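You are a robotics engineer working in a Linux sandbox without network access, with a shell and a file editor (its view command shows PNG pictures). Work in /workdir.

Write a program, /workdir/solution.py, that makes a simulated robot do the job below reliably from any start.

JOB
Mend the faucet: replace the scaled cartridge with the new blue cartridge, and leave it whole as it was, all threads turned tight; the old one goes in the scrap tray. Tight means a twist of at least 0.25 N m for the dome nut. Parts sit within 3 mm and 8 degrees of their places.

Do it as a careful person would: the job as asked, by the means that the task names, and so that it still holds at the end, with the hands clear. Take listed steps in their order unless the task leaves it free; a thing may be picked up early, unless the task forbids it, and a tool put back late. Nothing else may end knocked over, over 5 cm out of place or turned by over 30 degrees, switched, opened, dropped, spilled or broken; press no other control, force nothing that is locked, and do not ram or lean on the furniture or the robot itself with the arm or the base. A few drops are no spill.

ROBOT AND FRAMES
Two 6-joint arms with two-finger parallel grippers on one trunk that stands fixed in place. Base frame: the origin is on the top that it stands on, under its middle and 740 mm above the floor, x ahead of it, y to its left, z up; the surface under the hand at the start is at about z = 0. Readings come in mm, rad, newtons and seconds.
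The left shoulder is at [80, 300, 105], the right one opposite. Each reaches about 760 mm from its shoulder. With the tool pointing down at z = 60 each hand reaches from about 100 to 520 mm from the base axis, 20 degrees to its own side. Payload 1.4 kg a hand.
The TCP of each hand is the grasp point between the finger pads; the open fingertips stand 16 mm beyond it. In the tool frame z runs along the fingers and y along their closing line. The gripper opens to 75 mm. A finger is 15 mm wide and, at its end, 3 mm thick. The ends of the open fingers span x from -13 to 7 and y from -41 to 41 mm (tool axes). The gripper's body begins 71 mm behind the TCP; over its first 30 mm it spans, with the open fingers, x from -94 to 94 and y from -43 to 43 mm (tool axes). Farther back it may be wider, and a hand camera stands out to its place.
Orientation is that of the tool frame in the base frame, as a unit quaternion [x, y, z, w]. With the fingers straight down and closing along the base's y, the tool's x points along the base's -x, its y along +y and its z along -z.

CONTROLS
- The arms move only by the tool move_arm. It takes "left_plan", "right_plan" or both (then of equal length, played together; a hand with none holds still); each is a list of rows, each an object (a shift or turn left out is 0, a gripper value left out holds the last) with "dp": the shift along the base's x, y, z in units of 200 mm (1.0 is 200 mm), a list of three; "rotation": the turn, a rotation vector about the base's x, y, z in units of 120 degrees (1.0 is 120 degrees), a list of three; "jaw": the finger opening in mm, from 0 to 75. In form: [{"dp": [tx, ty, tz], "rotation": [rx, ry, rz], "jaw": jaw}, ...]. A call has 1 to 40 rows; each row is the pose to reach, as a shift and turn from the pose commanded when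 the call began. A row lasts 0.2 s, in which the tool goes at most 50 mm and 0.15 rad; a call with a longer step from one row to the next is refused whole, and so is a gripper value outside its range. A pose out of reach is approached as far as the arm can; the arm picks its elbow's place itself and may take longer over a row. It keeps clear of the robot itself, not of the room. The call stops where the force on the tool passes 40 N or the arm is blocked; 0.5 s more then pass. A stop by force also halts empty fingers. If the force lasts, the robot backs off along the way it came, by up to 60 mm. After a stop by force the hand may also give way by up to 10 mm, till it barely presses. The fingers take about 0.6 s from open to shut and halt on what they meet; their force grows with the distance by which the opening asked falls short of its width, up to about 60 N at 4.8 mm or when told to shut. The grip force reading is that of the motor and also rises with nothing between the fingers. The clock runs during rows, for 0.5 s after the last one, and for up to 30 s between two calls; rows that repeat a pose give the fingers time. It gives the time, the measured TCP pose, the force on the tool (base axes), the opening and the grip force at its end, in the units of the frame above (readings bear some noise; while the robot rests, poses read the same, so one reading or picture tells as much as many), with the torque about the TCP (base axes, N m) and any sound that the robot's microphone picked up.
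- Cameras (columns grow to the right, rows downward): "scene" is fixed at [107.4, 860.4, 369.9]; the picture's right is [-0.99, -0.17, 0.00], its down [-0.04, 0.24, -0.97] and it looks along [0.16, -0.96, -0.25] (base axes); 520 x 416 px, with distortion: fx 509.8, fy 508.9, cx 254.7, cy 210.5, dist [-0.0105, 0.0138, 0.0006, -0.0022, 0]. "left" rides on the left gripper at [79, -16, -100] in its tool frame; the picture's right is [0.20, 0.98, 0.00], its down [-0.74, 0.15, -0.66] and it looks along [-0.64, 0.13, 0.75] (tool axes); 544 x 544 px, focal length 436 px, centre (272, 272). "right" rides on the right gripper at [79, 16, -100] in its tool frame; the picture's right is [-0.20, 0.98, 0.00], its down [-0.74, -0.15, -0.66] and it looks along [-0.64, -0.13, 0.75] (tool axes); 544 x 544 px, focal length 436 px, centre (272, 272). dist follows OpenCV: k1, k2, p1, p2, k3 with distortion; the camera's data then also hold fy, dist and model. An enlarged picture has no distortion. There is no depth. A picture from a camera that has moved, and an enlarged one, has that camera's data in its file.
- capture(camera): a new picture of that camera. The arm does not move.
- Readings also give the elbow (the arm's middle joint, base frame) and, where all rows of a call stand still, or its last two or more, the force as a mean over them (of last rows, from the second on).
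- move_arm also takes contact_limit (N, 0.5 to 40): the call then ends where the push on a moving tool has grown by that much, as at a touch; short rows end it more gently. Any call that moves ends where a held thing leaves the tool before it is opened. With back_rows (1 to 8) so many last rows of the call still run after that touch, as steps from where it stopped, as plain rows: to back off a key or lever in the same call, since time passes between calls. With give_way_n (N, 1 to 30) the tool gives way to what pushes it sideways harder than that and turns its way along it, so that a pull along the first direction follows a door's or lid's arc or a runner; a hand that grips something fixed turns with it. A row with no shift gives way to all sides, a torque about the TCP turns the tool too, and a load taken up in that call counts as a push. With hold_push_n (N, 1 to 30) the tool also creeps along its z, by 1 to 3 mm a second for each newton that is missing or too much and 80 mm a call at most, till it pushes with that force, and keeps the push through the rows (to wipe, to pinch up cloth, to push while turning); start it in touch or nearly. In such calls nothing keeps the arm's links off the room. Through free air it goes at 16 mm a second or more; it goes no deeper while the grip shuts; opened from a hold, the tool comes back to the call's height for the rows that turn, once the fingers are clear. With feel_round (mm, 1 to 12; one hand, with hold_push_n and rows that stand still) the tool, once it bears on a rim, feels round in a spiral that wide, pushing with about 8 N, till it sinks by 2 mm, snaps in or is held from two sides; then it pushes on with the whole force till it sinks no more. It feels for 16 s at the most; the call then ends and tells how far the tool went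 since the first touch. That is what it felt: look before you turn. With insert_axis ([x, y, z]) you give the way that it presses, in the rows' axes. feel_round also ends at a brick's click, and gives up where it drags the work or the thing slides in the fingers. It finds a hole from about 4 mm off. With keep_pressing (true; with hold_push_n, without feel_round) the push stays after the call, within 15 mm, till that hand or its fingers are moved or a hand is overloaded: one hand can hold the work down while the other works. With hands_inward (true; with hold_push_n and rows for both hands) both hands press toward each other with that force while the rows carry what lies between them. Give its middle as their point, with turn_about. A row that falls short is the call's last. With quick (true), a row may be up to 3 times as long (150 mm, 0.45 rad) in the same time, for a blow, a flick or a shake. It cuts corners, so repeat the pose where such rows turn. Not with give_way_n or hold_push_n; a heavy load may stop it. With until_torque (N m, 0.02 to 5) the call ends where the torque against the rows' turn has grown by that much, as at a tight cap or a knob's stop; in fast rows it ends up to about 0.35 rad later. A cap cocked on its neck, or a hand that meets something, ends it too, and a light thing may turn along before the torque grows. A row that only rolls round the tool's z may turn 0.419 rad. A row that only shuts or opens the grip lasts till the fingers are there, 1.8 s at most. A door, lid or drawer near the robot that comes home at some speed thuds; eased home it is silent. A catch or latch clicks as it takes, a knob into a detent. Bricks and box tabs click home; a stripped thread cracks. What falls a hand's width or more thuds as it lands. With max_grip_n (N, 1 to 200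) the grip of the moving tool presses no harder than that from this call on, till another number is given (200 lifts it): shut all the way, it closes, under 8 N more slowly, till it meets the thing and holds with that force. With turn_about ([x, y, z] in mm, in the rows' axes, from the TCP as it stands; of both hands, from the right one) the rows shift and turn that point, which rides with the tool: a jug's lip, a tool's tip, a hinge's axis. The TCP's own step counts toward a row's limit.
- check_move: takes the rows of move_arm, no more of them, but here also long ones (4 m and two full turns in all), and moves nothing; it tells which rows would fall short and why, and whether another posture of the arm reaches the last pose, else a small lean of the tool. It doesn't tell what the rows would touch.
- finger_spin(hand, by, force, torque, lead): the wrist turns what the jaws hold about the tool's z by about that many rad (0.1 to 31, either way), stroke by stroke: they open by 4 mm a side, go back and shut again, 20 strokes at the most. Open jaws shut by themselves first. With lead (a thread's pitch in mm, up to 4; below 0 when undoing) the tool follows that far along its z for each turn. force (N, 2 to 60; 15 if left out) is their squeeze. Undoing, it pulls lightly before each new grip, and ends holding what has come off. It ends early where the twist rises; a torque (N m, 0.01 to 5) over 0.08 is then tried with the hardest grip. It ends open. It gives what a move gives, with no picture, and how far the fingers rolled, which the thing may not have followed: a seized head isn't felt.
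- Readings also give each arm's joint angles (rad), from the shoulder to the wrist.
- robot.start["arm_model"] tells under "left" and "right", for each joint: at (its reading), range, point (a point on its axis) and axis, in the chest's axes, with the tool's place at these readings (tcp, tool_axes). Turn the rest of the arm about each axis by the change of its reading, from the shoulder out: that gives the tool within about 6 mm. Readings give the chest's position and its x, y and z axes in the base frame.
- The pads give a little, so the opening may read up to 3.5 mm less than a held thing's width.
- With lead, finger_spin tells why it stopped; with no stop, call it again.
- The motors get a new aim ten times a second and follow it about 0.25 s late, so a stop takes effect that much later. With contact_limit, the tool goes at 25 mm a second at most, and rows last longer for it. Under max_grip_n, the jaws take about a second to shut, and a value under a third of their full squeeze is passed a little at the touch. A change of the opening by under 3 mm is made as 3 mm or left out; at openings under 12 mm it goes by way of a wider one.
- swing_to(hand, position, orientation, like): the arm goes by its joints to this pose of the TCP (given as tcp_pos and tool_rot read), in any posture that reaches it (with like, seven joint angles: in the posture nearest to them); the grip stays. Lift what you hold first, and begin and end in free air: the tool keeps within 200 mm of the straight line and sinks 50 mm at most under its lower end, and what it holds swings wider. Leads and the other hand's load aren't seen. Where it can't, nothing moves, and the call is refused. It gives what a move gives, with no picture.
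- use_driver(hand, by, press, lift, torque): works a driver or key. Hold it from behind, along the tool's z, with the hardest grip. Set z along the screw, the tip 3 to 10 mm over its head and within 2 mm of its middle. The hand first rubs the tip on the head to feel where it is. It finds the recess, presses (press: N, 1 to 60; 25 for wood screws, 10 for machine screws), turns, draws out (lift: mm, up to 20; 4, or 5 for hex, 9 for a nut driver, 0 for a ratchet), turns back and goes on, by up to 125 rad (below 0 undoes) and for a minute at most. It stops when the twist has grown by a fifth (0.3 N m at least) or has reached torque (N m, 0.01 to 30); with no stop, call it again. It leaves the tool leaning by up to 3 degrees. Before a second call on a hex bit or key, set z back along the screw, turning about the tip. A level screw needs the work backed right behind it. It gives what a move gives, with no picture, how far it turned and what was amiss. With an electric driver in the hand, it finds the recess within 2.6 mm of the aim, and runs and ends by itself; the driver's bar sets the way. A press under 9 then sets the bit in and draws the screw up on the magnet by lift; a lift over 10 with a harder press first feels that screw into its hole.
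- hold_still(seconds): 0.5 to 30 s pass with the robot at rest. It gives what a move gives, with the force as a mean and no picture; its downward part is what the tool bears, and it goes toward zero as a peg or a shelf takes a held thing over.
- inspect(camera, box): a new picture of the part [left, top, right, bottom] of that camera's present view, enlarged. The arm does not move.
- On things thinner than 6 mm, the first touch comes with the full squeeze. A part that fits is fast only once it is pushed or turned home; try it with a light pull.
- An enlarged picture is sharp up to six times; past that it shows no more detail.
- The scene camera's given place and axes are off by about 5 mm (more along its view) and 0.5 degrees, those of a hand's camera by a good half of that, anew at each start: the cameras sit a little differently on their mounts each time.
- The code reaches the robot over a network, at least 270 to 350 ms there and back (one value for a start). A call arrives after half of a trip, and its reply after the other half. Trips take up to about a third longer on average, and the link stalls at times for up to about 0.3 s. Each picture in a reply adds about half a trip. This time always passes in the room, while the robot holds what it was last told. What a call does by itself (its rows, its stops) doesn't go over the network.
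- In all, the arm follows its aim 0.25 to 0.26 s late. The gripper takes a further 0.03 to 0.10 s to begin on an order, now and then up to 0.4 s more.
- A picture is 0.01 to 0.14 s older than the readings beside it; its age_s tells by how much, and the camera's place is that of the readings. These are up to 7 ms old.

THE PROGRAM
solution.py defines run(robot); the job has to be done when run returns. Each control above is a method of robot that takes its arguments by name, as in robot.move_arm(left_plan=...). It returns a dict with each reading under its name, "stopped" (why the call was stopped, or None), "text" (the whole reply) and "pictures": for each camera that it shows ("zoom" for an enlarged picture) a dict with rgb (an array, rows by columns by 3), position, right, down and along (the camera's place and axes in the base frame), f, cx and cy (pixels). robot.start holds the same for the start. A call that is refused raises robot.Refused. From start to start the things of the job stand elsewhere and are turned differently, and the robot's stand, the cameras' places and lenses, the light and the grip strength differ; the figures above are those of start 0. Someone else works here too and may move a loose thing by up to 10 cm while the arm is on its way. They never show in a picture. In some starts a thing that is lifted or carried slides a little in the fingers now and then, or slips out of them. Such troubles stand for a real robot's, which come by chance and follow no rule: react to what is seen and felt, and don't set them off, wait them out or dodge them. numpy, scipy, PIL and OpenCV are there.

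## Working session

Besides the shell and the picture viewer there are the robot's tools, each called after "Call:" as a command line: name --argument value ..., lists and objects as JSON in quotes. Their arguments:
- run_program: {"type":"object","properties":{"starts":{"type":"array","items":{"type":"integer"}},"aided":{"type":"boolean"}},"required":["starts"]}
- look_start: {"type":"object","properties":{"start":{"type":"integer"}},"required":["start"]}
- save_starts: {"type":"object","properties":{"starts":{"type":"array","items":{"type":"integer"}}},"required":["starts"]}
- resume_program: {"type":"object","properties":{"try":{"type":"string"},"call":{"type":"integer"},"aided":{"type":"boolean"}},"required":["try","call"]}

Start 0 reads:
t: 0.0
left_tcp_pos: [397.0, 293.1, 105.5]
left_tool_rot: [-0.004, 1.0, -0.007, -0.008]
left_force: [-0.3, 0.3, 0.2]
left_ft_torque: [-0.07, -0.07, 0.04]
left_grip_width: 75.0
left_grasp_force: 0.1
left_joint angles: [0.01, 0.44, 0.0, 1.368, 1.349, 1.557, 0.017]
left_elbow: [192.0, 299.0, 344.0]
right_tcp_pos: [398.3, -293.3, 121.9]
right_tool_rot: [0.004, 1.0, 0.007, -0.009]
right_force: [-0.7, 0.2, -0.4]
right_ft_torque: [0.02, 0.01, 0.04]
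right_grip_width: 75.0
right_grasp_force: 0.0
right_joint angles: [0.01, 0.452, 0.0, 1.285, 1.424, 1.557, 0.019]
right_elbow: [195.0, -298.9, 343.2]
chest position: [-0.0, -0.1, 104.9]
chest axes: [[1.0, 0.0, 0.0], [0.0, 1.0, 0.0], [0.0, 0.0, 1.0]]
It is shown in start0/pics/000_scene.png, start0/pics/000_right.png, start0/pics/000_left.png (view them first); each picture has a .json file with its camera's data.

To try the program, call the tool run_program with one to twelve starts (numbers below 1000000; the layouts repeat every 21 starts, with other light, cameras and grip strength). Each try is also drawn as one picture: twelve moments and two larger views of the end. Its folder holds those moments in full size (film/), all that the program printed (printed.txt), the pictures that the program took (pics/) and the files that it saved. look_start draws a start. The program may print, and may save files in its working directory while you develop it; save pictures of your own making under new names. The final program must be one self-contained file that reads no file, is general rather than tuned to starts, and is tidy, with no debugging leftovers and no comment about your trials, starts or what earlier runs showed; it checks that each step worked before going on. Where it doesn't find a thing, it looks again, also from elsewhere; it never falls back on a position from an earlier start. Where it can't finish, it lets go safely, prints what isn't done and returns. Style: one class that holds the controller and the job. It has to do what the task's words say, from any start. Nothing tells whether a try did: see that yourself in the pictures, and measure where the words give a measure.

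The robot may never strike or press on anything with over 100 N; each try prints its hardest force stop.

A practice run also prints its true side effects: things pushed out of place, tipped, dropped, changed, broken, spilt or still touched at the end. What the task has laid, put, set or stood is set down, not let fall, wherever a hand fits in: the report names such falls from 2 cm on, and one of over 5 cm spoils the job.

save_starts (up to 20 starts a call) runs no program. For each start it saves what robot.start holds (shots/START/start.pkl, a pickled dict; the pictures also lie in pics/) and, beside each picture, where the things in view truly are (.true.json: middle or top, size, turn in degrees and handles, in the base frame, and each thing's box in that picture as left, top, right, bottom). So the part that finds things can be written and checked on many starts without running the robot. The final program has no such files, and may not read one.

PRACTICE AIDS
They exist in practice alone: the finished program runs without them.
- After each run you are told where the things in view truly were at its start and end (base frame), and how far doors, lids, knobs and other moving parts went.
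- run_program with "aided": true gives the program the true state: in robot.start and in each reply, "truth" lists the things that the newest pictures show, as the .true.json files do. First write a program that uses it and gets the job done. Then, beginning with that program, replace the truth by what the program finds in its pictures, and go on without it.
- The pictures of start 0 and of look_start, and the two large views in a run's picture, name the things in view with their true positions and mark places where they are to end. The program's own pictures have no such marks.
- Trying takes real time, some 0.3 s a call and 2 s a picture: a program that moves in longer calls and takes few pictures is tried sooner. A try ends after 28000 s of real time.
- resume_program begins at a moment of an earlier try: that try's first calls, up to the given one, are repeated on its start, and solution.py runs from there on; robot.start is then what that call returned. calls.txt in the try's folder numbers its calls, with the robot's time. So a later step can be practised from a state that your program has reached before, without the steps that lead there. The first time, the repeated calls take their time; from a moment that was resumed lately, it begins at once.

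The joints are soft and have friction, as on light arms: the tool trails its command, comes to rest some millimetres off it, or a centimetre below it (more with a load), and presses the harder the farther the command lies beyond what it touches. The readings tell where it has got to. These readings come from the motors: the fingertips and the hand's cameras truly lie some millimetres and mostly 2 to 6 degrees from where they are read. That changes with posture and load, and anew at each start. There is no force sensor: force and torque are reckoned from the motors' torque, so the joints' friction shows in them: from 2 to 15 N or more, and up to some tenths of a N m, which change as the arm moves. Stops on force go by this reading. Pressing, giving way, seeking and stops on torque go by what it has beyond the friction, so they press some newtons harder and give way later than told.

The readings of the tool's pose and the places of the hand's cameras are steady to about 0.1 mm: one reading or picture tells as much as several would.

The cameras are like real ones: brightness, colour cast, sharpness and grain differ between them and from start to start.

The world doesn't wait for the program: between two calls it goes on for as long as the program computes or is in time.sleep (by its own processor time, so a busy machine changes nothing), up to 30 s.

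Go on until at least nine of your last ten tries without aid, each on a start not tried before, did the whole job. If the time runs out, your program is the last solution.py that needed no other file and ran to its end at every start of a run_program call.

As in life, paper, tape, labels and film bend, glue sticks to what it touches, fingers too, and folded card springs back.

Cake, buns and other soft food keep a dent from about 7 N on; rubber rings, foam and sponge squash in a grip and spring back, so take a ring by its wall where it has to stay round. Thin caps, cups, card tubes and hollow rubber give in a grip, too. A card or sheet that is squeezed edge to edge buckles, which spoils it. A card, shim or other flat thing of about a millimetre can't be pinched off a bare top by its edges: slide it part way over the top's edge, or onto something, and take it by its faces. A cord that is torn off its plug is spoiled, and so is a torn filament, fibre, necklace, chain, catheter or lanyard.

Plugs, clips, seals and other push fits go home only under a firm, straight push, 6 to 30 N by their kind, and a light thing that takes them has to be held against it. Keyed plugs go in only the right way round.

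```bash
cd /workdir; ls -laR . | head -50; cat start0/pics/*.json; nproc; free -g; python3 -c "import cv2, scipy, numpy; print(cv2.__version__, scipy.__version__, numpy.__version__)"
```

```text
.:
total 16
drwxr-xr-x  4 agent agent 4096 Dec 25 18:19 .
drwxr-xr-x 22 root  root  4096 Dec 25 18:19 ..
drwxr-xr-x  2 agent agent 4096 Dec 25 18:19 pics
drwxr-xr-x  3 agent agent 4096 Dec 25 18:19 start0

./pics:
total 8
drwxr-xr-x 2 agent agent 4096 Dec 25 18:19 .
drwxr-xr-x 4 agent agent 4096 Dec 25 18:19 ..

./start0:
total 12
drwxr-xr-x 3 agent agent 4096 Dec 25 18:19 .
drwxr-xr-x 4 agent agent 4096 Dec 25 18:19 ..
drwxr-xr-x 2 agent agent 4096 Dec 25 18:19 pics

./start0/pics:
total 976
drwxr-xr-x 2 agent agent   4096 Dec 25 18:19 .
drwxr-xr-x 3 agent agent   4096 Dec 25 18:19 ..
-rw-r--r-- 1 agent agent    194 Jan  1  1970 000_left.json
-rw-r--r-- 1 agent agent 290010 Jan  1  1970 000_left.png
-rw-r--r-- 1 agent agent    195 Jan  1  1970 000_right.json
-rw-r--r-- 1 agent agent 367654 Jan  1  1970 000_right.png
-rw-r--r-- 1 agent agent    274 Jan  1  1970 000_scene.json
-rw-r--r-- 1 agent agent 318411 Jan  1  1970 000_scene.png
{"position": [320.8, 278.4, 206.9], "right": [-0.21, 0.9776, -0.0106], "down": [0.7472, 0.1675, 0.6431], "along": [0.6305, 0.1271, -0.7657], "f": 435.8, "cx": 272.0, "cy": 272.0, "age_s": 0.026}{"position": [322.2, -278.4, 223.8], "right": [0.212, 0.9772, 0.0095], "down": [0.7499, -0.1689, 0.6396], "along": [0.6266, -0.1285, -0.7686], "f": 435.8, "cx": 272.0, "cy": 272.0, "age_s": 0.03}{"position": [107.4, 860.4, 369.9], "right": [-0.9862, -0.1655, 0.0], "down": [-0.0406, 0.242, -0.9694], "along": [0.1604, -0.9561, -0.2454], "f": 509.8, "cx": 254.7, "cy": 210.5, "fy": 508.9, "dist": [-0.0105, 0.0138, 0.0006, -0.0022, 0], "model": "radial", "age_s":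 0.048}2
               total        used        free      shared  buff/cache   available
Mem:               3           0           3           0           0           3
Swap:              0           0           0
4.12.0 1.16.1 2.3.5
```

View /workdir/start0/pics/000_scene.png

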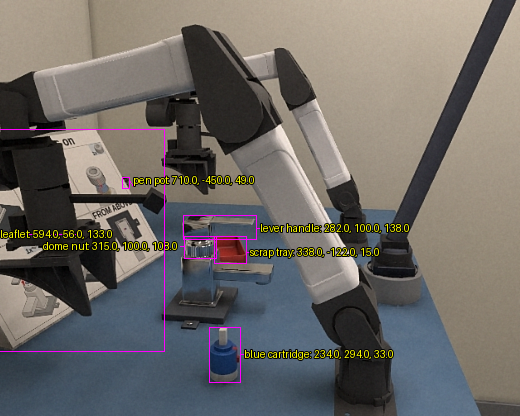

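View /workdir/start0/pics/000_right.png

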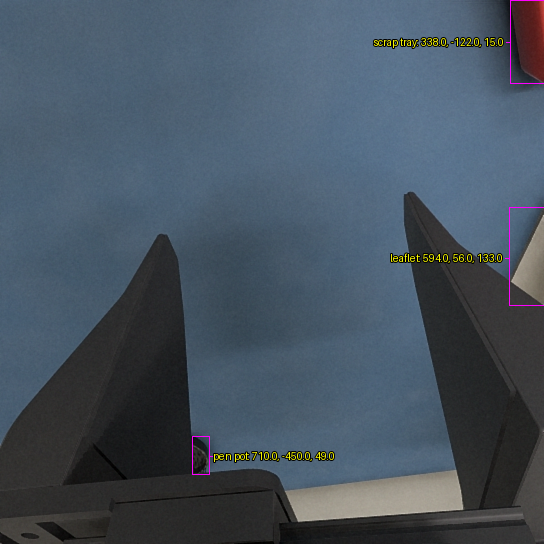

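View /workdir/start0/pics/000_left.png

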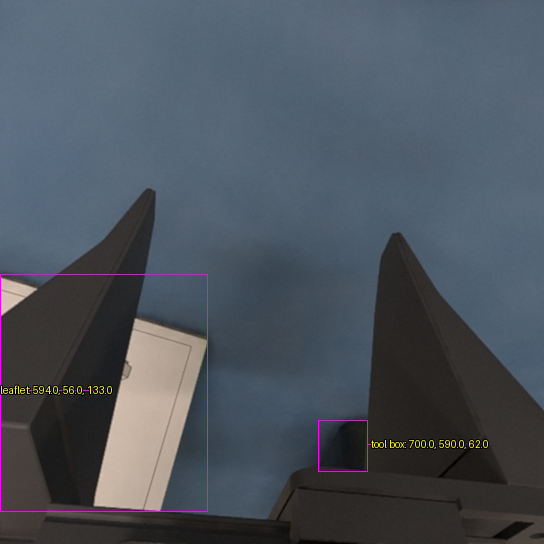

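Call:
save_starts --starts '[0,1,2,3,4,5,6,7,8,9,10,11,12,13,14,15,16,17,18,19]'

```text
shots/0: start.pkl, pics/000_scene.true.json, pics/000_right.true.json, pics/000_left.true.json
shots/1: start.pkl, pics/000_scene.true.json, pics/000_right.true.json, pics/000_left.true.json
shots/2: start.pkl, pics/000_scene.true.json, pics/000_right.true.json, pics/000_left.true.json
shots/3: start.pkl, pics/000_scene.true.json, pics/000_right.true.json, pics/000_left.true.json
shots/4: start.pkl, pics/000_scene.true.json, pics/000_right.true.json, pics/000_left.true.json
shots/5: start.pkl, pics/000_scene.true.json, pics/000_right.true.json, pics/000_left.true.json
shots/6: start.pkl, pics/000_scene.true.json, pics/000_right.true.json, pics/000_left.true.json
shots/7: start.pkl, pics/000_scene.true.json, pics/000_right.true.json, pics/000_left.true.json
shots/8: start.pkl, pics/000_scene.true.json, pics/000_right.true.json, pics/000_left.true.json
shots/9: start.pkl, pics/000_scene.true.json, pics/000_right.true.json, pics/000_left.true.json
shots/10: start.pkl, pics/000_scene.true.json, pics/000_right.true.json, pics/000_left.true.json
shots/11: start.pkl, pics/000_scene.true.json, pics/000_right.true.json, pics/000_left.true.json
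shots/12: start.pkl, pics/000_scene.true.json, pics/000_right.true.json, pics/000_left.true.json
shots/13: start.pkl, pics/000_scene.true.json, pics/000_right.true.json, pics/000_left.true.json
shots/14: start.pkl, pics/000_scene.true.json, pics/000_right.true.json, pics/000_left.true.json
shots/15: start.pkl, pics/000_scene.true.json, pics/000_right.true.json, pics/000_left.true.json
shots/16: start.pkl, pics/000_scene.true.json, pics/000_right.true.json, pics/000_left.true.json
shots/17: start.pkl, pics/000_scene.true.json, pics/000_right.true.json, pics/000_left.true.json
shots/18: start.pkl, pics/000_scene.true.json, pics/000_right.true.json, pics/000_left.true.json
shots/19: start.pkl, pics/000_scene.true.json, pics/000_right.true.json, pics/000_left.true.json
```

Call:
look_start --start 1

```text
t: 0.0
left_tcp_pos: [397.3, 293.7, 108.3]
left_tool_rot: [-0.004, 1.0, -0.007, -0.002]
left_force: [0.3, -0.3, -0.3]
left_ft_torque: [-0.03, 0.01, 0.01]
left_grip_width: 74.9
left_grasp_force: 0.1
left_joint angles: [0.01, 0.431, 0.0, 1.367, 1.349, 1.557, 0.019]
left_elbow: [190.2, 299.1, 345.0]
right_tcp_pos: [398.4, -293.8, 121.6]
right_tool_rot: [0.003, 1.0, 0.007, -0.01]
right_force: [0.3, -0.2, -0.5]
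right_ft_torque: [-0.04, 0.0, 0.03]
right_grip_width: 74.9
right_grasp_force: 0.1
right_joint angles: [0.009, 0.452, 0.0, 1.286, 1.424, 1.555, 0.016]
right_elbow: [195.0, -298.9, 343.0]
chest position: [-0.1, 0.0, 105.2]
chest axes: [[1.0, 0.0, 0.0], [0.0, 1.0, 0.0], [0.0, 0.0, 1.0]]
pictures: runs/002_start1/pics/000_scene.png, runs/002_start1/pics/000_right.png, runs/002_start1/pics/000_left.png
```

```bash
cd /workdir; ls shots/0 shots/0/pics; cat shots/0/pics/*.true.json; python3 -c "
import pickle
d=pickle.load(open('shots/0/start.pkl','rb'))
for k,v in d.items():
    if k=='pictures':
        for c,p in v.items(): print(c,{a:(b.shape if hasattr(b,'shape') else b) for a,b in p.items()})
    else: print(k,':',v)
"
```

```text
shots/0:
pics
start.pkl

shots/0/pics:
000_left.json
000_left.png
000_left.true.json
000_right.json
000_right.png
000_right.true.json
000_scene.json
000_scene.png
000_scene.true.json
{"time_s": 0.0, "things": [{"name": "blue cartridge", "centre": [234.0, 294.0, 33.0], "size": [35.0, 38.0, 66.0], "yaw": -89.0, "tilt": 0, "foot_top_z": [0.0, 66.0]}, {"name": "dome nut", "centre": [315.0, 100.0, 108.0], "size": [50.0, 50.0, 26.0], "yaw": -90.0, "tilt": 0, "foot_top_z": [95.0, 121.0]}, {"name": "lever handle", "centre": [282.0, 100.0, 138.0], "size": [44.0, 110.0, 27.0], "yaw": -90.0, "tilt": 0, "foot_top_z": [125.0, 152.0]}, {"name": "scrap tray", "centre": [338.0, -122.0, 15.0], "size": [130.0, 100.0, 30.0], "yaw": -71.0, "tilt": 0, "foot_top_z": [0.0, 30.0]}, {"name": "leaflet", "centre": [594.0, 56.0, 133.0], "size": [420.0, 193.0, 265.0], "yaw": -101.0, "tilt": 0, "foot_top_z": [0.0, 265.0], "box": [0, 274, 207, 511]}, {"name": "pen pot", "centre": [710.0, -450.0, 49.0], "size": [80.0, 80.0, 98.0], "yaw": -90.0, "tilt": 0, "foot_top_z": [0.0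, 98.0]}, {"name": "tool box", "centre": [700.0, 590.0, 62.0], "size": [400.0, 208.0, 123.0], "yaw": -90.0, "tilt": 0, "foot_top_z": [0.0, 123.0], "box": [318, 420, 367, 471]}]}{"time_s": 0.0, "things": [{"name": "blue cartridge", "centre": [234.0, 294.0, 33.0], "size": [35.0, 38.0, 66.0], "yaw": -89.0, "tilt": 0, "foot_top_z": [0.0, 66.0]}, {"name": "dome nut", "centre": [315.0, 100.0, 108.0], "size": [50.0, 50.0, 26.0], "yaw": -90.0, "tilt": 0, "foot_top_z": [95.0, 121.0]}, {"name": "lever handle", "centre": [282.0, 100.0, 138.0], "size": [44.0, 110.0, 27.0], "yaw": -90.0, "tilt": 0, "foot_top_z": [125.0, 152.0]}, {"name": "scrap tray", "centre": [338.0, -122.0, 15.0], "size": [130.0, 100.0, 30.0], "yaw": -71.0, "tilt": 0, "foot_top_z": [0.0, 30.0], "box": [510, 0, 544, 83]}, {"name": "leaflet", "centre": [594.0, 56.0, 133.0], "size": [420.0, 193.0, 265.0], "yaw": -101.0, "tilt": 0, "foot_top_z": [0.0, 265.0], "box": [509, 207, 544, 305]}, {"name": "pen pot", "centre": [710.0, -450.0, 49.0], "size": [80.0, 80.0, 98.0], "yaw": -90.0, "tilt": 0, "foot_top_z": [0.0, 98.0], "box": [192, 436, 209, 474]}, {"name": "tool box", "centre": [700.0, 590.0, 62.0], "size": [400.0, 208.0, 123.0], "yaw": -90.0, "tilt": 0, "foot_top_z": [0.0, 123.0]}]}{"time_s": 0.0, "things": [{"name": "blue cartridge", "centre": [234.0, 294.0, 33.0], "size": [35.0, 38.0, 66.0], "yaw": -89.0, "tilt": 0, "foot_top_z": [0.0, 66.0], "box": [209, 327, 240, 382]}, {"name": "dome nut", "centre": [315.0, 100.0, 108.0], "size": [50.0, 50.0, 26.0], "yaw": -90.0, "tilt": 0, "foot_top_z": [95.0, 121.0], "box": [184, 236, 216, 258]}, {"name": "lever handle", "centre": [282.0, 100.0, 138.0], "size": [44.0, 110.0, 27.0], "yaw": -90.0, "tilt": 0, "foot_top_z": [125.0, 152.0], "box": [183, 215, 256, 239]}, {"name": "scrap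 tray", "centre": [338.0, -122.0, 15.0], "size": [130.0, 100.0, 30.0], "yaw": -71.0, "tilt": 0, "foot_top_z": [0.0, 30.0], "box": [214, 236, 246, 263]}, {"name": "leaflet", "centre": [594.0, 56.0, 133.0], "size": [420.0, 193.0, 265.0], "yaw": -101.0, "tilt": 0, "foot_top_z": [0.0, 265.0], "box": [-14, 129, 164, 351]}, {"name": "pen pot", "centre": [710.0, -450.0, 49.0], "size": [80.0, 80.0, 98.0], "yaw": -90.0, "tilt": 0, "foot_top_z": [0.0, 98.0], "box": [122, 177, 129, 188]}, {"name": "tool box", "centre": [700.0, 590.0, 62.0], "size": [400.0, 208.0, 123.0], "yaw": -90.0, "tilt": 0, "foot_top_z": [0.0, 123.0]}]}stopped : None
text : t: 0.0
left_tcp_pos: [397.0, 293.1, 105.5]
left_tool_rot: [-0.004, 1.0, -0.007, -0.008]
left_force: [-0.3, 0.3, 0.2]
left_ft_torque: [-0.07, -0.07, 0.04]
left_grip_width: 75.0
left_grasp_force: 0.1
left_joint angles: [0.01, 0.44, 0.0, 1.368, 1.349, 1.557, 0.017]
left_elbow: [192.0, 299.0, 344.0]
right_tcp_pos: [398.3, -293.3, 121.9]
right_tool_rot: [0.004, 1.0, 0.007, -0.009]
right_force: [-0.7, 0.2, -0.4]
right_ft_torque: [0.02, 0.01, 0.04]
right_grip_width: 75.0
right_grasp_force: 0.0
right_joint angles: [0.01, 0.452, 0.0, 1.285, 1.424, 1.557, 0.019]
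right_elbow: [195.0, -298.9, 343.2]
chest position: [-0.0, -0.1, 104.9]
chest axes: [[1.0, 0.0, 0.0], [0.0, 1.0, 0.0], [0.0, 0.0, 1.0]]
t : 0.0
left_tcp_pos : [397.0, 293.1, 105.5]
left_tool_rot : [-0.004, 1.0, -0.007, -0.008]
left_force : [-0.3, 0.3, 0.2]
left_ft_torque : [-0.07, -0.07, 0.04]
left_grip_width : 75.0
left_grasp_force : 0.1
left_joint angles : [0.01, 0.44, 0.0, 1.368, 1.349, 1.557, 0.017]
left_elbow : [192.0, 299.0, 344.0]
right_tcp_pos : [398.3, -293.3, 121.9]
right_tool_rot : [0.004, 1.0, 0.007, -0.009]
right_force : [-0.7, 0.2, -0.4]
right_ft_torque : [0.02, 0.01, 0.04]
right_grip_width : 75.0
right_grasp_force : 0.0
right_joint angles : [0.01, 0.452, 0.0, 1.285, 1.424, 1.557, 0.019]
right_elbow : [195.0, -298.9, 343.2]
chest position : [-0.0, -0.1, 104.9]
chest axes : [[1.0, 0.0, 0.0], [0.0, 1.0, 0.0], [0.0, 0.0, 1.0]]
scene {'position': (3,), 'right': (3,), 'down': (3,), 'along': (3,), 'f': 509.8, 'cx': 254.7, 'cy': 210.5, 'fy': 508.9, 'dist': (5,), 'model': 'radial', 'age_s': 0.048, 'rgb': (416, 520, 3)}
right {'position': (3,), 'right': (3,), 'down': (3,), 'along': (3,), 'f': 435.8, 'cx': 272.0, 'cy': 272.0, 'age_s': 0.03, 'rgb': (544, 544, 3)}
left {'position': (3,), 'right': (3,), 'down': (3,), 'along': (3,), 'f': 435.8, 'cx': 272.0, 'cy': 272.0, 'age_s': 0.026, 'rgb': (544, 544, 3)}
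arm_model : {'left': {'at': [0.01082, 0.43895, 0.0, 1.36764, 1.34949, 1.55631, 0.0178], 'range': [[-2.58309, 3.01942], [-1.53589, 2.05949], [0.0, 0.0], [0.03491, 3.05433], [-1.53589, 1.53589], [0.03491, 3.10669], [-2.05949, 2.05949]], 'point': [[60.0, 300.0, -40.9], [80.0, 299.8, 0.0], [80.0, 299.8, 0.0], [192.2, 298.6, 239.0], [444.4, 295.8, 240.1], [482.8, 295.4, 165.5], [442.8, 295.4, 130.8]], 'axis': [[0.0, 0.0, -1.0], [0.0108, 0.9999, 0.0], [0.0, 0.0, 0.0], [0.0108, 0.9999, 0.0], [0.0108, 0.9999, 0.0], [0.9998, -0.0108, -0.0146], [0.0147, 0.0144, 0.9998]], 'slides': [False, False, False, False, False, False, False], 'tcp': [396.9, 293.2, 0.5], 'tool_axes': [[-0.9999, -0.007, 0.0148], [-0.0072, 0.9999, -0.0143], [-0.0147, -0.0144, -0.9998]]}, 'right': {'at': [0.00977, 0.45204, 0.0, 1.28491, 1.42384, 1.55683, 0.01885], 'range': [[-2.58309, 3.01942], [-1.53589, 2.05949], [0.0, 0.0], [0.03491, 3.05433], [-1.53589, 1.53589], [0.03491, 3.10669], [-2.05949, 2.05949]], 'point': [[60.0, -300.0, -40.9], [80.0, -299.8, 0.0], [80.0, -299.8, 0.0], [195.3, -298.7, 237.5], [446.9, -296.2, 256.2], [484.9, -295.8, 181.4], [444.8, -295.7, 146.9]], 'axis': [[0.0, 0.0, 1.0], [-0.0098, 1.0, 0.0], [0.0, 0.0, 0.0], [-0.0098, 1.0, 0.0], [-0.0098, 1.0, 0.0], [-0.9998, -0.0098, 0.0192], [-0.0193, 0.0138, -0.9997]], 'slides': [False, False, False, False, False, False, False], 'tcp': [398.2, -293.5, 16.8], 'tool_axes': [[-0.9998, 0.009, 0.0195], [0.0093, 0.9999, 0.0136], [-0.0193, 0.0138, -0.9997]]}}
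```

```bash
cd /workdir; python3 -c "
import cv2,numpy as np
ims=[cv2.imread(f'shots/{i}/pics/000_scene.png') for i in range(20)]
for k in range(2):
    rows=[np.hstack(ims[k*10+r*4:k*10+r*4+4] if r<2 else ims[k*10+8:k*10+10]+[ims[0]*0]*2) for r in range(3)]
    cv2.imwrite(f'pics/sheet{k}.png',np.vstack(rows))
"
```

```text
(no output)
```

View /workdir/pics/sheet0.png

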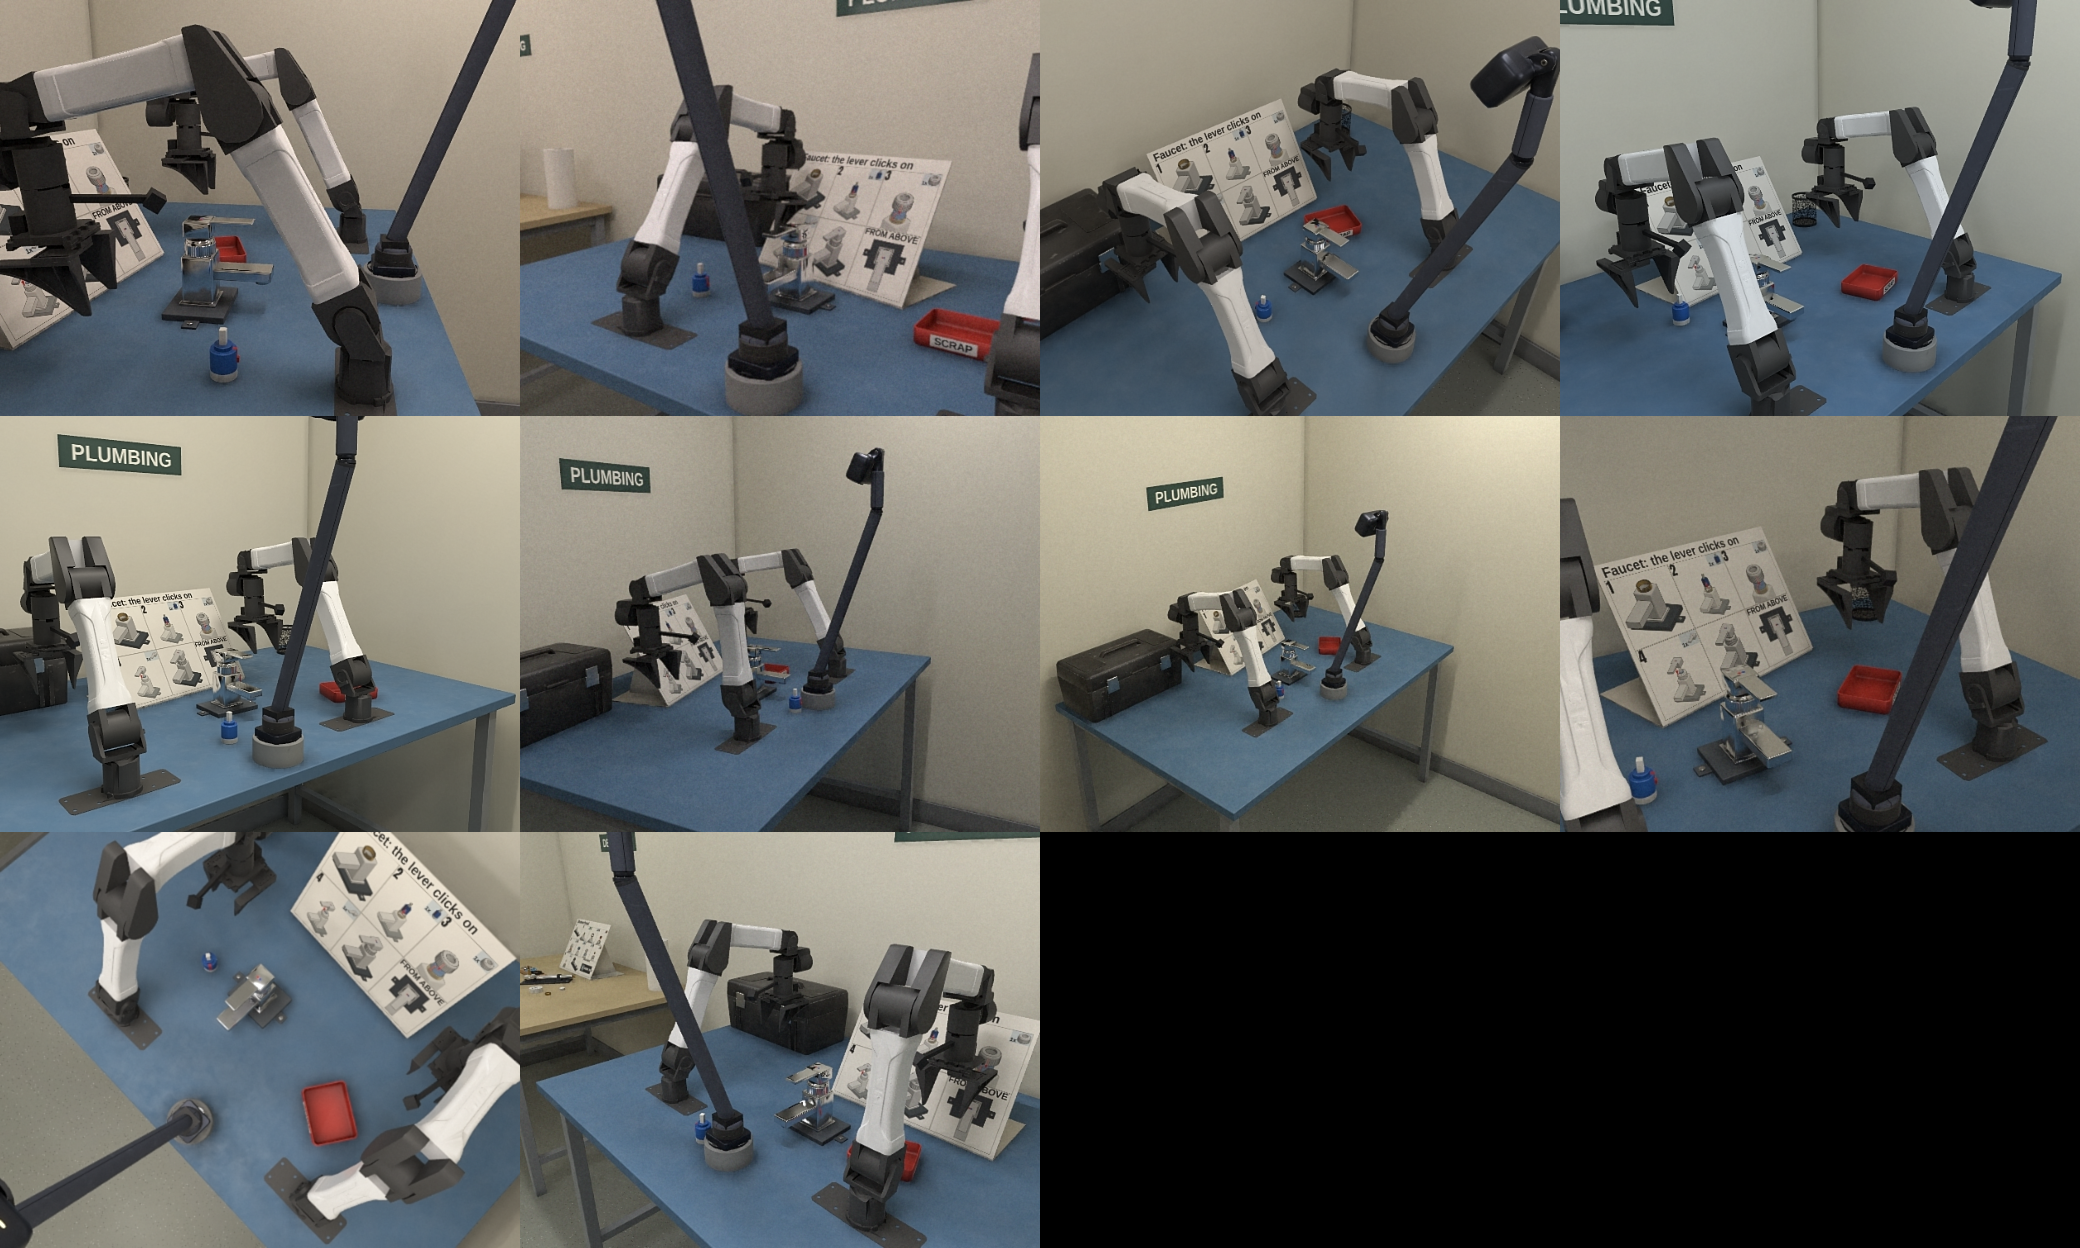

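```bash
cd /workdir; python3 -c "
import json,pickle
for i in range(20):
    d=json.load(open(f'shots/{i}/pics/000_scene.true.json'))
    s=pickle.load(open(f'shots/{i}/start.pkl','rb'))
    print(i, s['pictures']['scene']['position'], s['left_tcp_pos'], s['right_tcp_pos'])
    print('   ',' | '.join(f\"{t['name'].split()[-1]} {[int(x) for x in t['centre']]} y{int(t['yaw'])}\" + (str([int(x) for x in t['size']]) if i<3 else '') for t in d['things']))
"
```

```text
0 [107.4 860.4 369.9] [397.0, 293.1, 105.5] [398.3, -293.3, 121.9]
    cartridge [234, 294, 33] y-89[35, 38, 66] | nut [315, 100, 108] y-90[50, 50, 26] | handle [282, 100, 138] y-90[44, 110, 27] | tray [338, -122, 15] y-71[130, 100, 30] | leaflet [594, 56, 133] y-101[420, 193, 265] | pot [710, -450, 49] y-90[80, 80, 98] | box [700, 590, 62] y-90[400, 208, 123]
1 [-509.9 -366.7  366. ] [397.3, 293.7, 108.3] [398.4, -293.8, 121.6]
    cartridge [240, 328, 33] y4[35, 38, 66] | nut [315, 150, 108] y-90[50, 50, 26] | handle [282, 150, 138] y-90[44, 110, 27] | tray [297, -172, 15] y-91[130, 100, 30] | leaflet [525, 139, 133] y-104[420, 193, 265] | pot [710, -400, 49] y-90[80, 80, 98]
2 [-394.4  694.3  973.7] [398.1, 293.1, 113.5] [398.4, -294.4, 121.7]Traceback (most recent call last):
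  File "<string>", line 7, in <module>
    print('   ',' | '.join(f"{t['name'].split()[-1]} {[int(x) for x in t['centre']]} y{int(t['yaw'])}" + (str([int(x) for x in t['size']]) if i<3 else '') for t in d['things']))
                ~~~~~~~~~~^^^^^^^^^^^^^^^^^^^^^^^^^^^^^^^^^^^^^^^^^^^^^^^^^^^^^^^^^^^^^^^^^^^^^^^^^^^^^^^^^^^^^^^^^^^^^^^^^^^^^^^^^^^^^^^^^^^^^^^^^^^^^^^^^^^^^^^^^^^^^^^^^^^^^^
  File "<string>", line 7, in <genexpr>
    print('   ',' | '.join(f"{t['name'].split()[-1]} {[int(x) for x in t['centre']]} y{int(t['yaw'])}" + (str([int(x) for x in t['size']]) if i<3 else '') for t in d['things']))
                                                                       ~^^^^^^^^^^
KeyError: 'centre'
```

```bash
cd /workdir; python3 -c "
import json,pickle,glob
for i in range(20):
    T={}
    for f in glob.glob(f'shots/{i}/pics/*.true.json'):
        for t in json.load(open(f))['things']:
            if 'centre' in t: T[t['name']]=t
            else: print('odd',t)
    s=pickle.load(open(f'shots/{i}/start.pkl','rb'))
    print(i, s['pictures']['scene']['position'], s['left_tcp_pos'], s['right_tcp_pos'])
    print('   ',' | '.join(f\"{t['name'].split()[-1]} {[int(x) for x in t['centre']]} y{int(t['yaw'])}\" for t in T.values()))
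"
```

```text
0 [107.4 860.4 369.9] [397.0, 293.1, 105.5] [398.3, -293.3, 121.9]
    cartridge [234, 294, 33] y-89 | nut [315, 100, 108] y-90 | handle [282, 100, 138] y-90 | tray [338, -122, 15] y-71 | leaflet [594, 56, 133] y-101 | pot [710, -450, 49] y-90 | box [700, 590, 62] y-90
1 [-509.9 -366.7  366. ] [397.3, 293.7, 108.3] [398.4, -293.8, 121.6]
    cartridge [240, 328, 33] y4 | nut [315, 150, 108] y-90 | handle [282, 150, 138] y-90 | tray [297, -172, 15] y-91 | leaflet [525, 139, 133] y-104 | pot [710, -400, 49] y-90
odd {'name': 'scrap', 'top': [345.0, -207.0, 4.0], 'size': [124.0, 94.0], 'yaw': -114.0}
odd {'name': 'scrap', 'top': [345.0, -207.0, 4.0], 'size': [124.0, 94.0], 'yaw': -114.0}
odd {'name': 'scrap', 'top': [345.0, -207.0, 4.0], 'size': [124.0, 94.0], 'yaw': -114.0}
2 [-394.4  694.3  973.7] [398.1, 293.1, 113.5] [398.4, -294.4, 121.7]Traceback (most recent call last):
  File "<string>", line 11, in <module>
    print('   ',' | '.join(f"{t['name'].split()[-1]} {[int(x) for x in t['centre']]} y{int(t['yaw'])}" for t in T.values()))
                ~~~~~~~~~~^^^^^^^^^^^^^^^^^^^^^^^^^^^^^^^^^^^^^^^^^^^^^^^^^^^^^^^^^^^^^^^^^^^^^^^^^^^^^^^^^^^^^^^^^^^^^^^^^
  File "<string>", line 11, in <genexpr>
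    print('   ',' | '.join(f"{t['name'].split()[-1]} {[int(x) for x in t['centre']]} y{int(t['yaw'])}" for t in T.values()))
                                                                                           ~^^^^^^^
KeyError: 'yaw'
```

View /workdir/pics/sheet1.png

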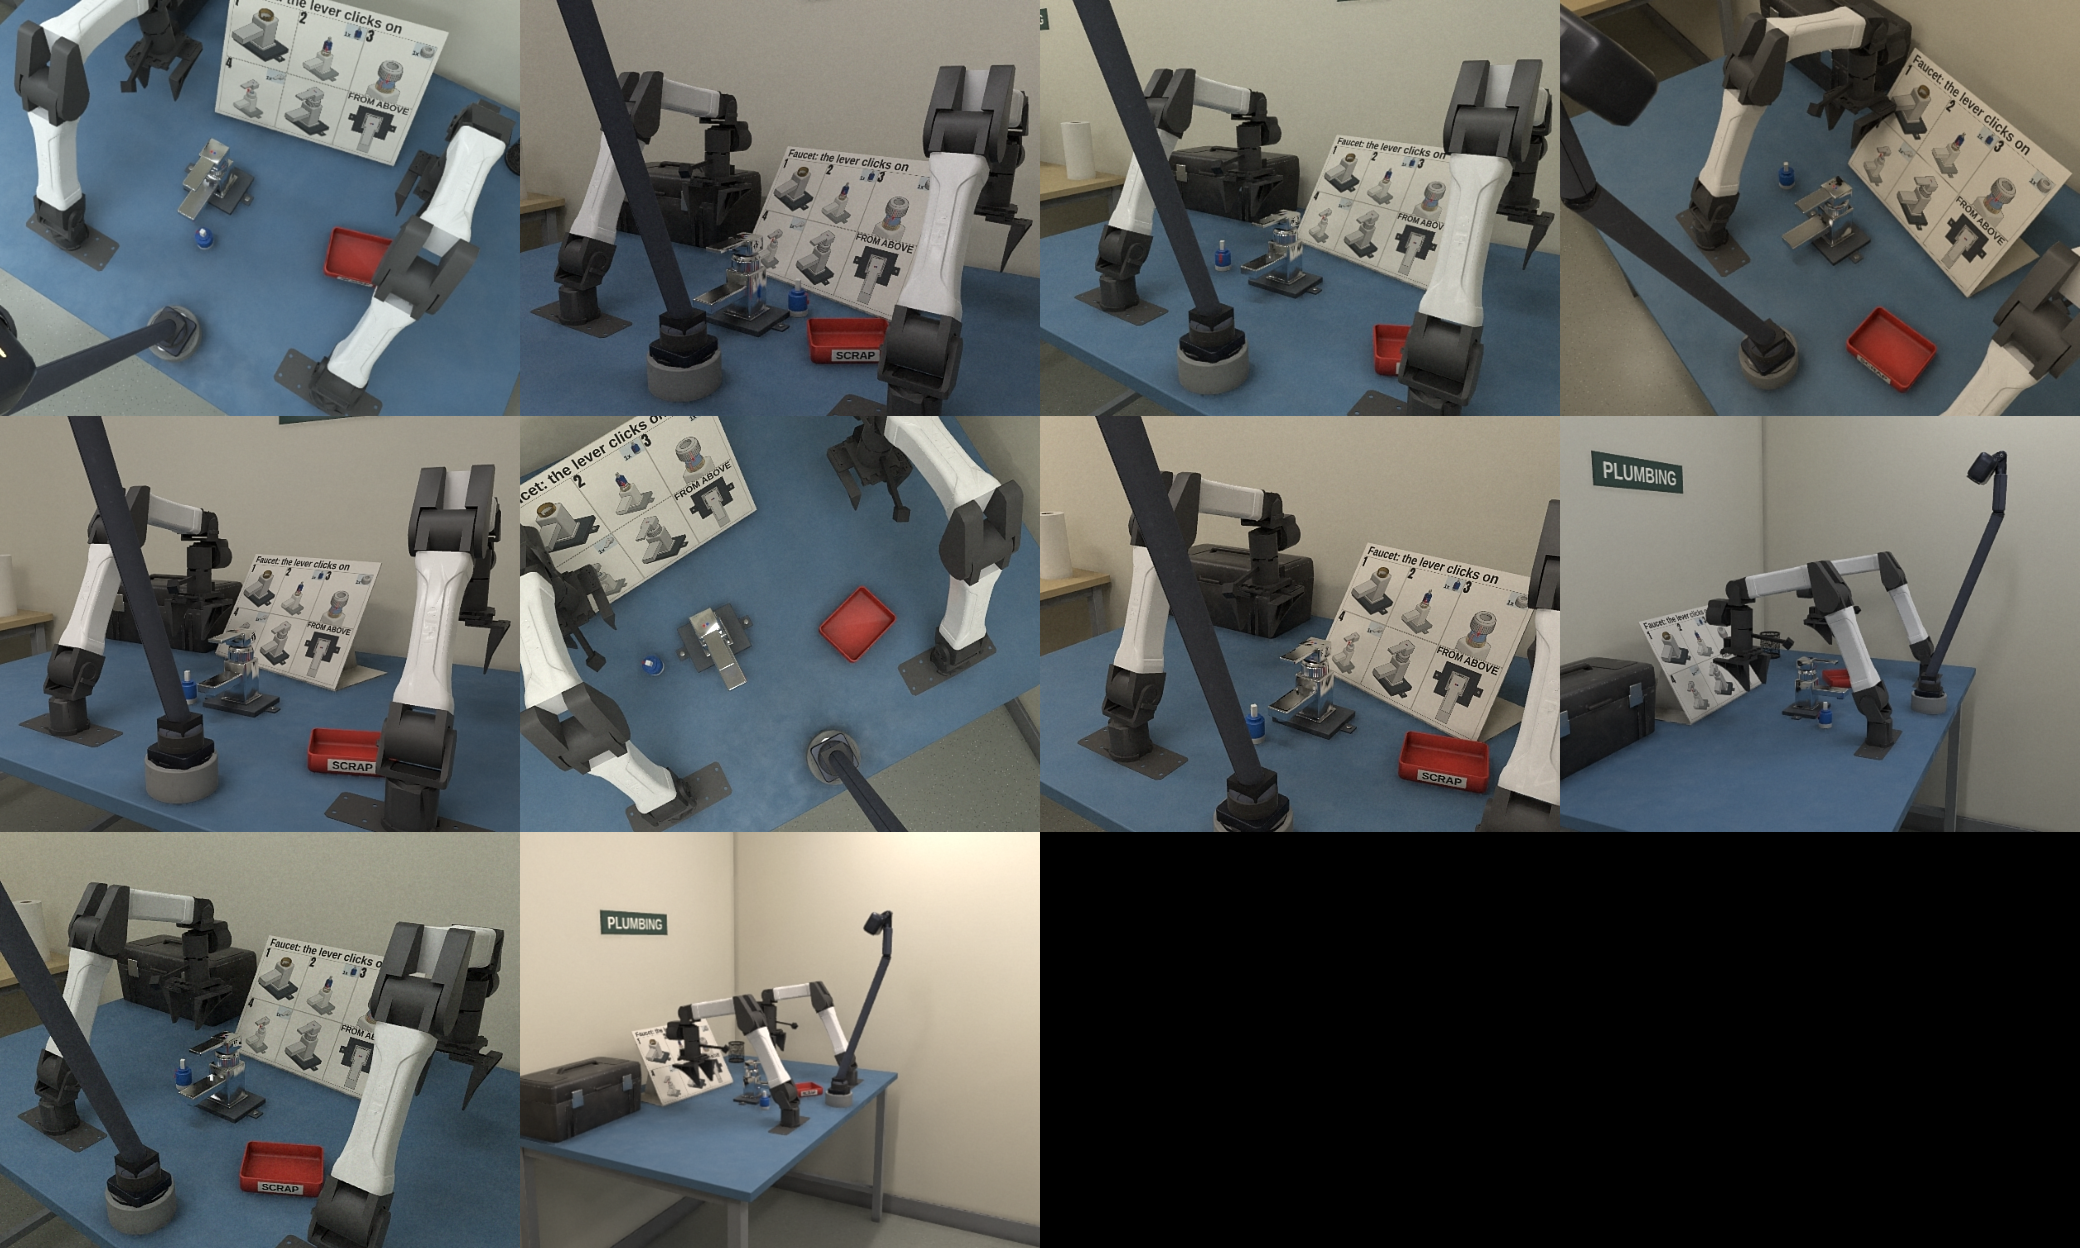

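```bash
cd /workdir; python3 -c "
import json,pickle,glob
for i in range(20):
    T={}
    for f in glob.glob(f'shots/{i}/pics/*.true.json'):
        for t in json.load(open(f))['things']:
            if 'centre' in t and 'yaw' in t: T[t['name']]=t
            elif i==2 and 'scene' in f: print('odd',t)
    s=pickle.load(open(f'shots/{i}/start.pkl','rb'))
    print(i, s['pictures']['scene']['position'], s['left_tcp_pos'], s['right_tcp_pos'])
    print('   ',' | '.join(f\"{t['name'].split()[-1]} {[int(x) for x in t['centre']]} y{int(t['yaw'])}\" for t in T.values() if t['name'] not in('pen pot',)))
"
```

```text
0 [107.4 860.4 369.9] [397.0, 293.1, 105.5] [398.3, -293.3, 121.9]
    cartridge [234, 294, 33] y-89 | nut [315, 100, 108] y-90 | handle [282, 100, 138] y-90 | tray [338, -122, 15] y-71 | leaflet [594, 56, 133] y-101 | box [700, 590, 62] y-90
1 [-509.9 -366.7  366. ] [397.3, 293.7, 108.3] [398.4, -293.8, 121.6]
    cartridge [240, 328, 33] y4 | nut [315, 150, 108] y-90 | handle [282, 150, 138] y-90 | tray [297, -172, 15] y-91 | leaflet [525, 139, 133] y-104
odd {'name': 'scrap', 'top': [345.0, -207.0, 4.0], 'size': [124.0, 94.0], 'yaw': -114.0}
odd {'name': 'tool box lid', 'centre': [649.0, 440.0, 167.0], 'handles': [[543.0, 440.0, 131.0]], 'moves': 'turns', 'axis': [0.0, 1.0, 0.0], 'pivot': [756.0, 440.0, 125.0], 'now': -0.0, 'shut_open': [0.0, 105.0], 'box': [-14, 188, 81, 302]}
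2 [-394.4  694.3  973.7] [398.1, 293.1, 113.5] [398.4, -294.4, 121.7]
    cartridge [254, 134, 33] y118 | nut [265, -50, 108] y-90 | handle [232, -50, 138] y-90 | tray [345, -207, 15] y-114 | leaflet [573, -73, 133] y-94 | box [650, 440, 62] y-90
3 [-504.7  805.2  582.1] [398.1, 293.8, 113.2] [398.2, -293.3, 121.7]
    cartridge [443, 210, 33] y93 | nut [315, 100, 108] y-90 | handle [282, 100, 138] y-90 | tray [248, -200, 15] y-76 | leaflet [600, -29, 133] y-85 | box [700, 590, 62] y-90
4 [-779.3  665.3  433. ] [398.4, 293.2, 112.2] [398.4, -293.9, 120.9]
    cartridge [130, 23, 33] y11 | nut [315, -100, 108] y-90 | handle [282, -100, 138] y-90 | tray [200, -418, 15] y-110 | leaflet [572, -84, 133] y-80 | box [700, 390, 62] y-90
5 [-614.5 1419.7  542.4] [307.1, 294.1, 117.2] [398.5, -293.8, 121.5]
    cartridge [33, 81, 33] y-88 | nut [215, 0, 108] y-90 | handle [182, 0, 138] y-90 | tray [257, -174, 15] y-88 | leaflet [501, 25, 133] y-81 | box [600, 490, 62] y-90
6 [-1031.   1517.4  1022.7] [396.7, 293.3, 110.7] [398.2, -294.5, 121.4]
    cartridge [138, 148, 33] y-92 | nut [215, 0, 108] y-90 | handle [182, 0, 138] y-90 | tray [243, -319, 15] y-53 | leaflet [523, -50, 133] y-81 | box [600, 490, 62] y-90
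7 [-427.6  368.5  529.4] [398.1, 293.9, 112.6] [398.8, -293.8, 121.1]
    cartridge [254, 213, 33] y-22 | nut [265, 50, 108] y-90 | handle [232, 50, 138] y-90 | tray [313, -243, 15] y-52 | leaflet [573, -36, 133] y-71 | box [650, 540, 62] y-90
8 [  99.9 -106.6 1012.9] [398.1, 293.3, 112.7] [398.4, -294.1, 121.1]
    cartridge [287, 241, 33] y-37 | nut [315, 100, 108] y-90 | handle [282, 100, 138] y-90 | tray [233, -204, 15] y-123 | leaflet [604, -13, 133] y-95 | box [700, 590, 62] y-90
9 [-486.5 -649.6  566.5] [397.5, 293.0, 123.1] [306.1, -294.2, 124.6]
    cartridge [-2, 88, 33] y-154 | nut [215, -50, 108] y-90 | handle [182, -50, 138] y-90 | tray [217, -230, 15] y-70 | leaflet [466, -174, 133] y-89 | box [600, 440, 62] y-90
10 [ -42.  -202.9  998.5] [398.2, 293.2, 109.1] [399.2, -294.0, 121.0]
    cartridge [190, 56, 33] y179 | nut [315, 100, 108] y-90 | handle [282, 100, 138] y-90 | tray [316, -235, 15] y-73 | leaflet [600, 18, 133] y-78 | box [700, 590, 62] y-90
11 [-489.8 -456.6  391. ] [397.6, 294.2, 119.5] [397.8, -293.4, 123.1]
    cartridge [282, -17, 33] y15 | nut [215, 50, 108] y-90 | handle [182, 50, 138] y-90 | tray [211, -151, 15] y-57 | leaflet [480, 1, 133] y-104 | box [601, 541, 62] y-90
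12 [-432.4 -438.8  412.8] [397.5, 294.0, 113.4] [397.4, -293.4, 122.2]
    cartridge [298, 259, 33] y-63 | nut [315, 100, 108] y-90 | handle [282, 100, 138] y-90 | tray [199, -228, 15] y-63 | leaflet [587, 13, 133] y-105 | box [700, 590, 62] y-90
13 [-191.9 -371.3  889.6] [397.7, 292.8, 113.0] [398.9, -293.6, 121.6]
    cartridge [274, 331, 33] y149 | nut [265, 150, 108] y-90 | handle [232, 150, 138] y-90 | leaflet [492, 73, 133] y-97 | tray [179, -115, 15] y-79 | box [650, 640, 62] y-90
14 [-527.5 -436.2  370.4] [398.5, 293.5, 113.0] [398.1, -293.8, 121.4]
    cartridge [272, 202, 33] y-168 | nut [315, 100, 108] y-90 | handle [282, 100, 138] y-90 | tray [187, -179, 15] y-70 | leaflet [634, 138, 133] y-108 | box [700, 590, 62] y-90
15 [  88.7   77.2 1049.9] [397.6, 292.5, 113.2] [397.4, -294.0, 121.0]
    cartridge [318, 233, 33] y138 | nut [315, 100, 108] y-90 | handle [282, 100, 138] y-90 | tray [205, -168, 15] y-72 | leaflet [592, 118, 133] y-83 | box [700, 590, 62] y-90
16 [-447.4 -350.   497.4] [396.3, 293.6, 120.2] [398.6, -294.2, 121.3]
    cartridge [200, 150, 33] y148 | nut [315, 100, 108] y-90 | handle [282, 100, 138] y-90 | tray [289, -152, 15] y-75 | leaflet [535, -11, 133] y-110 | box [700, 590, 62] y-90
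17 [-283.3 1542.1  508.6] [398.2, 293.7, 113.3] [398.8, -292.9, 121.7]
    cartridge [222, 249, 33] y128 | nut [315, 150, 108] y-90 | handle [282, 150, 138] y-90 | tray [324, -155, 15] y-55 | leaflet [650, 169, 133] y-88
18 [-369.5 -502.   541. ] [397.8, 293.7, 112.2] [398.2, -294.7, 121.5]
    cartridge [311, 222, 33] y-149 | nut [315, 100, 108] y-90 | handle [282, 100, 138] y-90 | tray [194, -120, 15] y-60 | leaflet [599, 50, 133] y-94 | box [700, 590, 62] y-90
19 [-683.  1903.4  610.1] [399.4, 293.5, 112.9] [397.4, -294.2, 121.7]
    cartridge [217, 182, 33] y-9 | nut [315, 100, 108] y-90 | handle [282, 100, 138] y-90 | leaflet [629, 114, 133] y-97 | tray [175, -68, 15] y-129 | box [700, 590, 62] y-90
```

```bash
cd /workdir; cat > solution.py <<'E'
def run(robot):
    T = {t['name']: t for t in robot.start['truth']} if isinstance(robot.start.get('truth'), list) else robot.start.get('truth')
    print(robot.start.get('truth'))
    import json
    for box in ([270,130,400,260],[380,130,510,260],[280,200,400,320],[380,200,500,320],[215,205,335,325],[190,270,250,330]):
        r = robot.inspect(camera='scene', box=box)
    print(r['text'])
E
```

```text
(no output)
```

Call:
run_program --starts '[16]' --aided true

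```text
start 16: the program ran to its end; ended at 4 s after 6 calls; force stops 0; side effects: none; picture: runs/003_start16/film.png
truly, at the start (base frame, mm): blue cartridge middle [200.0, 150.0, 33.0], turned 148.0 degrees; dome nut middle [315.0, 100.0, 108.0], turned -90.0 degrees; lever handle middle [282.0, 100.0, 138.0], turned -90.0 degrees; scrap top [289.0, -152.0, 4.0], turned -75.0 degrees; scrap tray middle [289.0, -152.0, 15.0], turned -75.0 degrees; leaflet middle [535.0, -11.0, 133.0], turned -110.0 degrees; pen pot middle [710.0, -450.0, 49.0], turned -90.0 degrees; tool box lid middle [699.0, 590.0, 167.0], turned to -0.0 degrees (shut 0.0, open 105.0); tool box middle [700.0, 590.0, 62.0], turned -90.0 degrees
truly, at the end (base frame, mm): blue cartridge middle [200.0, 150.0, 33.0], turned 148.0 degrees; dome nut middle [315.0, 100.0, 108.0], turned -90.0 degrees; lever handle middle [282.0, 100.0, 138.0], turned -90.0 degrees; scrap top [289.0, -152.0, 4.0], turned -75.0 degrees; scrap tray middle [289.0, -152.0, 15.0], turned -75.0 degrees; leaflet middle [535.0, -11.0, 133.0], turned -110.0 degrees; pen pot middle [710.0, -450.0, 49.0], turned -90.0 degrees; tool box lid middle [699.0, 590.0, 167.0], turned to -0.0 degrees (shut 0.0, open 105.0); tool box middle [700.0, 590.0, 62.0], turned -90.0 degrees
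truly, parts that move: tool box lid turns from 0 (shut) to 105 (open) degrees: -0 at the start, -0 to -0 on the way, -0 at the end
[{'name': 'blue cartridge', 'centre': [200.0, 150.0, 33.0], 'size': [35.0, 38.0, 66.0], 'yaw': 148.0, 'tilt': 0, 'foot_top_z': [0.0, 66.0]}, {'name': 'dome nut', 'centre': [315.0, 100.0, 108.0], 'size': [50.0, 50.0, 26.0], 'yaw': -90.0, 'tilt': 0, 'foot_top_z': [95.0, 121.0]}, {'name': 'lever handle', 'centre': [282.0, 100.0, 138.0], 'size': [44.0, 110.0, 27.0], 'yaw': -90.0, 'tilt': 0, 'foot_top_z': [125.0, 152.0]}, {'name': 'scrap', 'top': [289.0, -152.0, 4.0], 'size': [124.0, 94.0], 'yaw': -75.0}, {'name': 'scrap tray', 'centre': [289.0, -152.0, 15.0], 'size': [130.0, 100.0, 30.0], 'yaw': -75.0, 'tilt': 0, 'foot_top_z': [0.0, 30.0]}, {'name': 'leaflet', 'centre': [535.0, -11.0, 133.0], 'size': [420.0, 193.0, 265.0], 'yaw': -110.0, 'tilt': 0, 'foot_top_z': [0.0, 265.0]}, {'name': 'pen pot', 'centre': [710.0, -450.0, 49.0], 'size': [80.0, 80.0, 98.0], 'yaw': -90.0, 'tilt': 0, 'foot_top_z': [0.0, 98.0]}, {'name': 'tool box lid', 'centre': [699.0, 590.0, 167.0], 'handles': [[593.0, 590.0, 131.0]], 'moves': 'turns', 'axis': [0.0, 1.0, 0.0], 'pivot': [806.0, 590.0, 125.0], 'now': -0.0, 'shut_open': [0.0, 105.0]}, {'name': 'tool box', 'centre': [700.0, 590.0, 62.0], 'size': [400.0, 208.0, 123.0], 'yaw': -90.0, 'tilt': 0, 'foot_top_z': [0.0, 123.0]}]
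6.93 times; it has an f, cx and cy of its own
```

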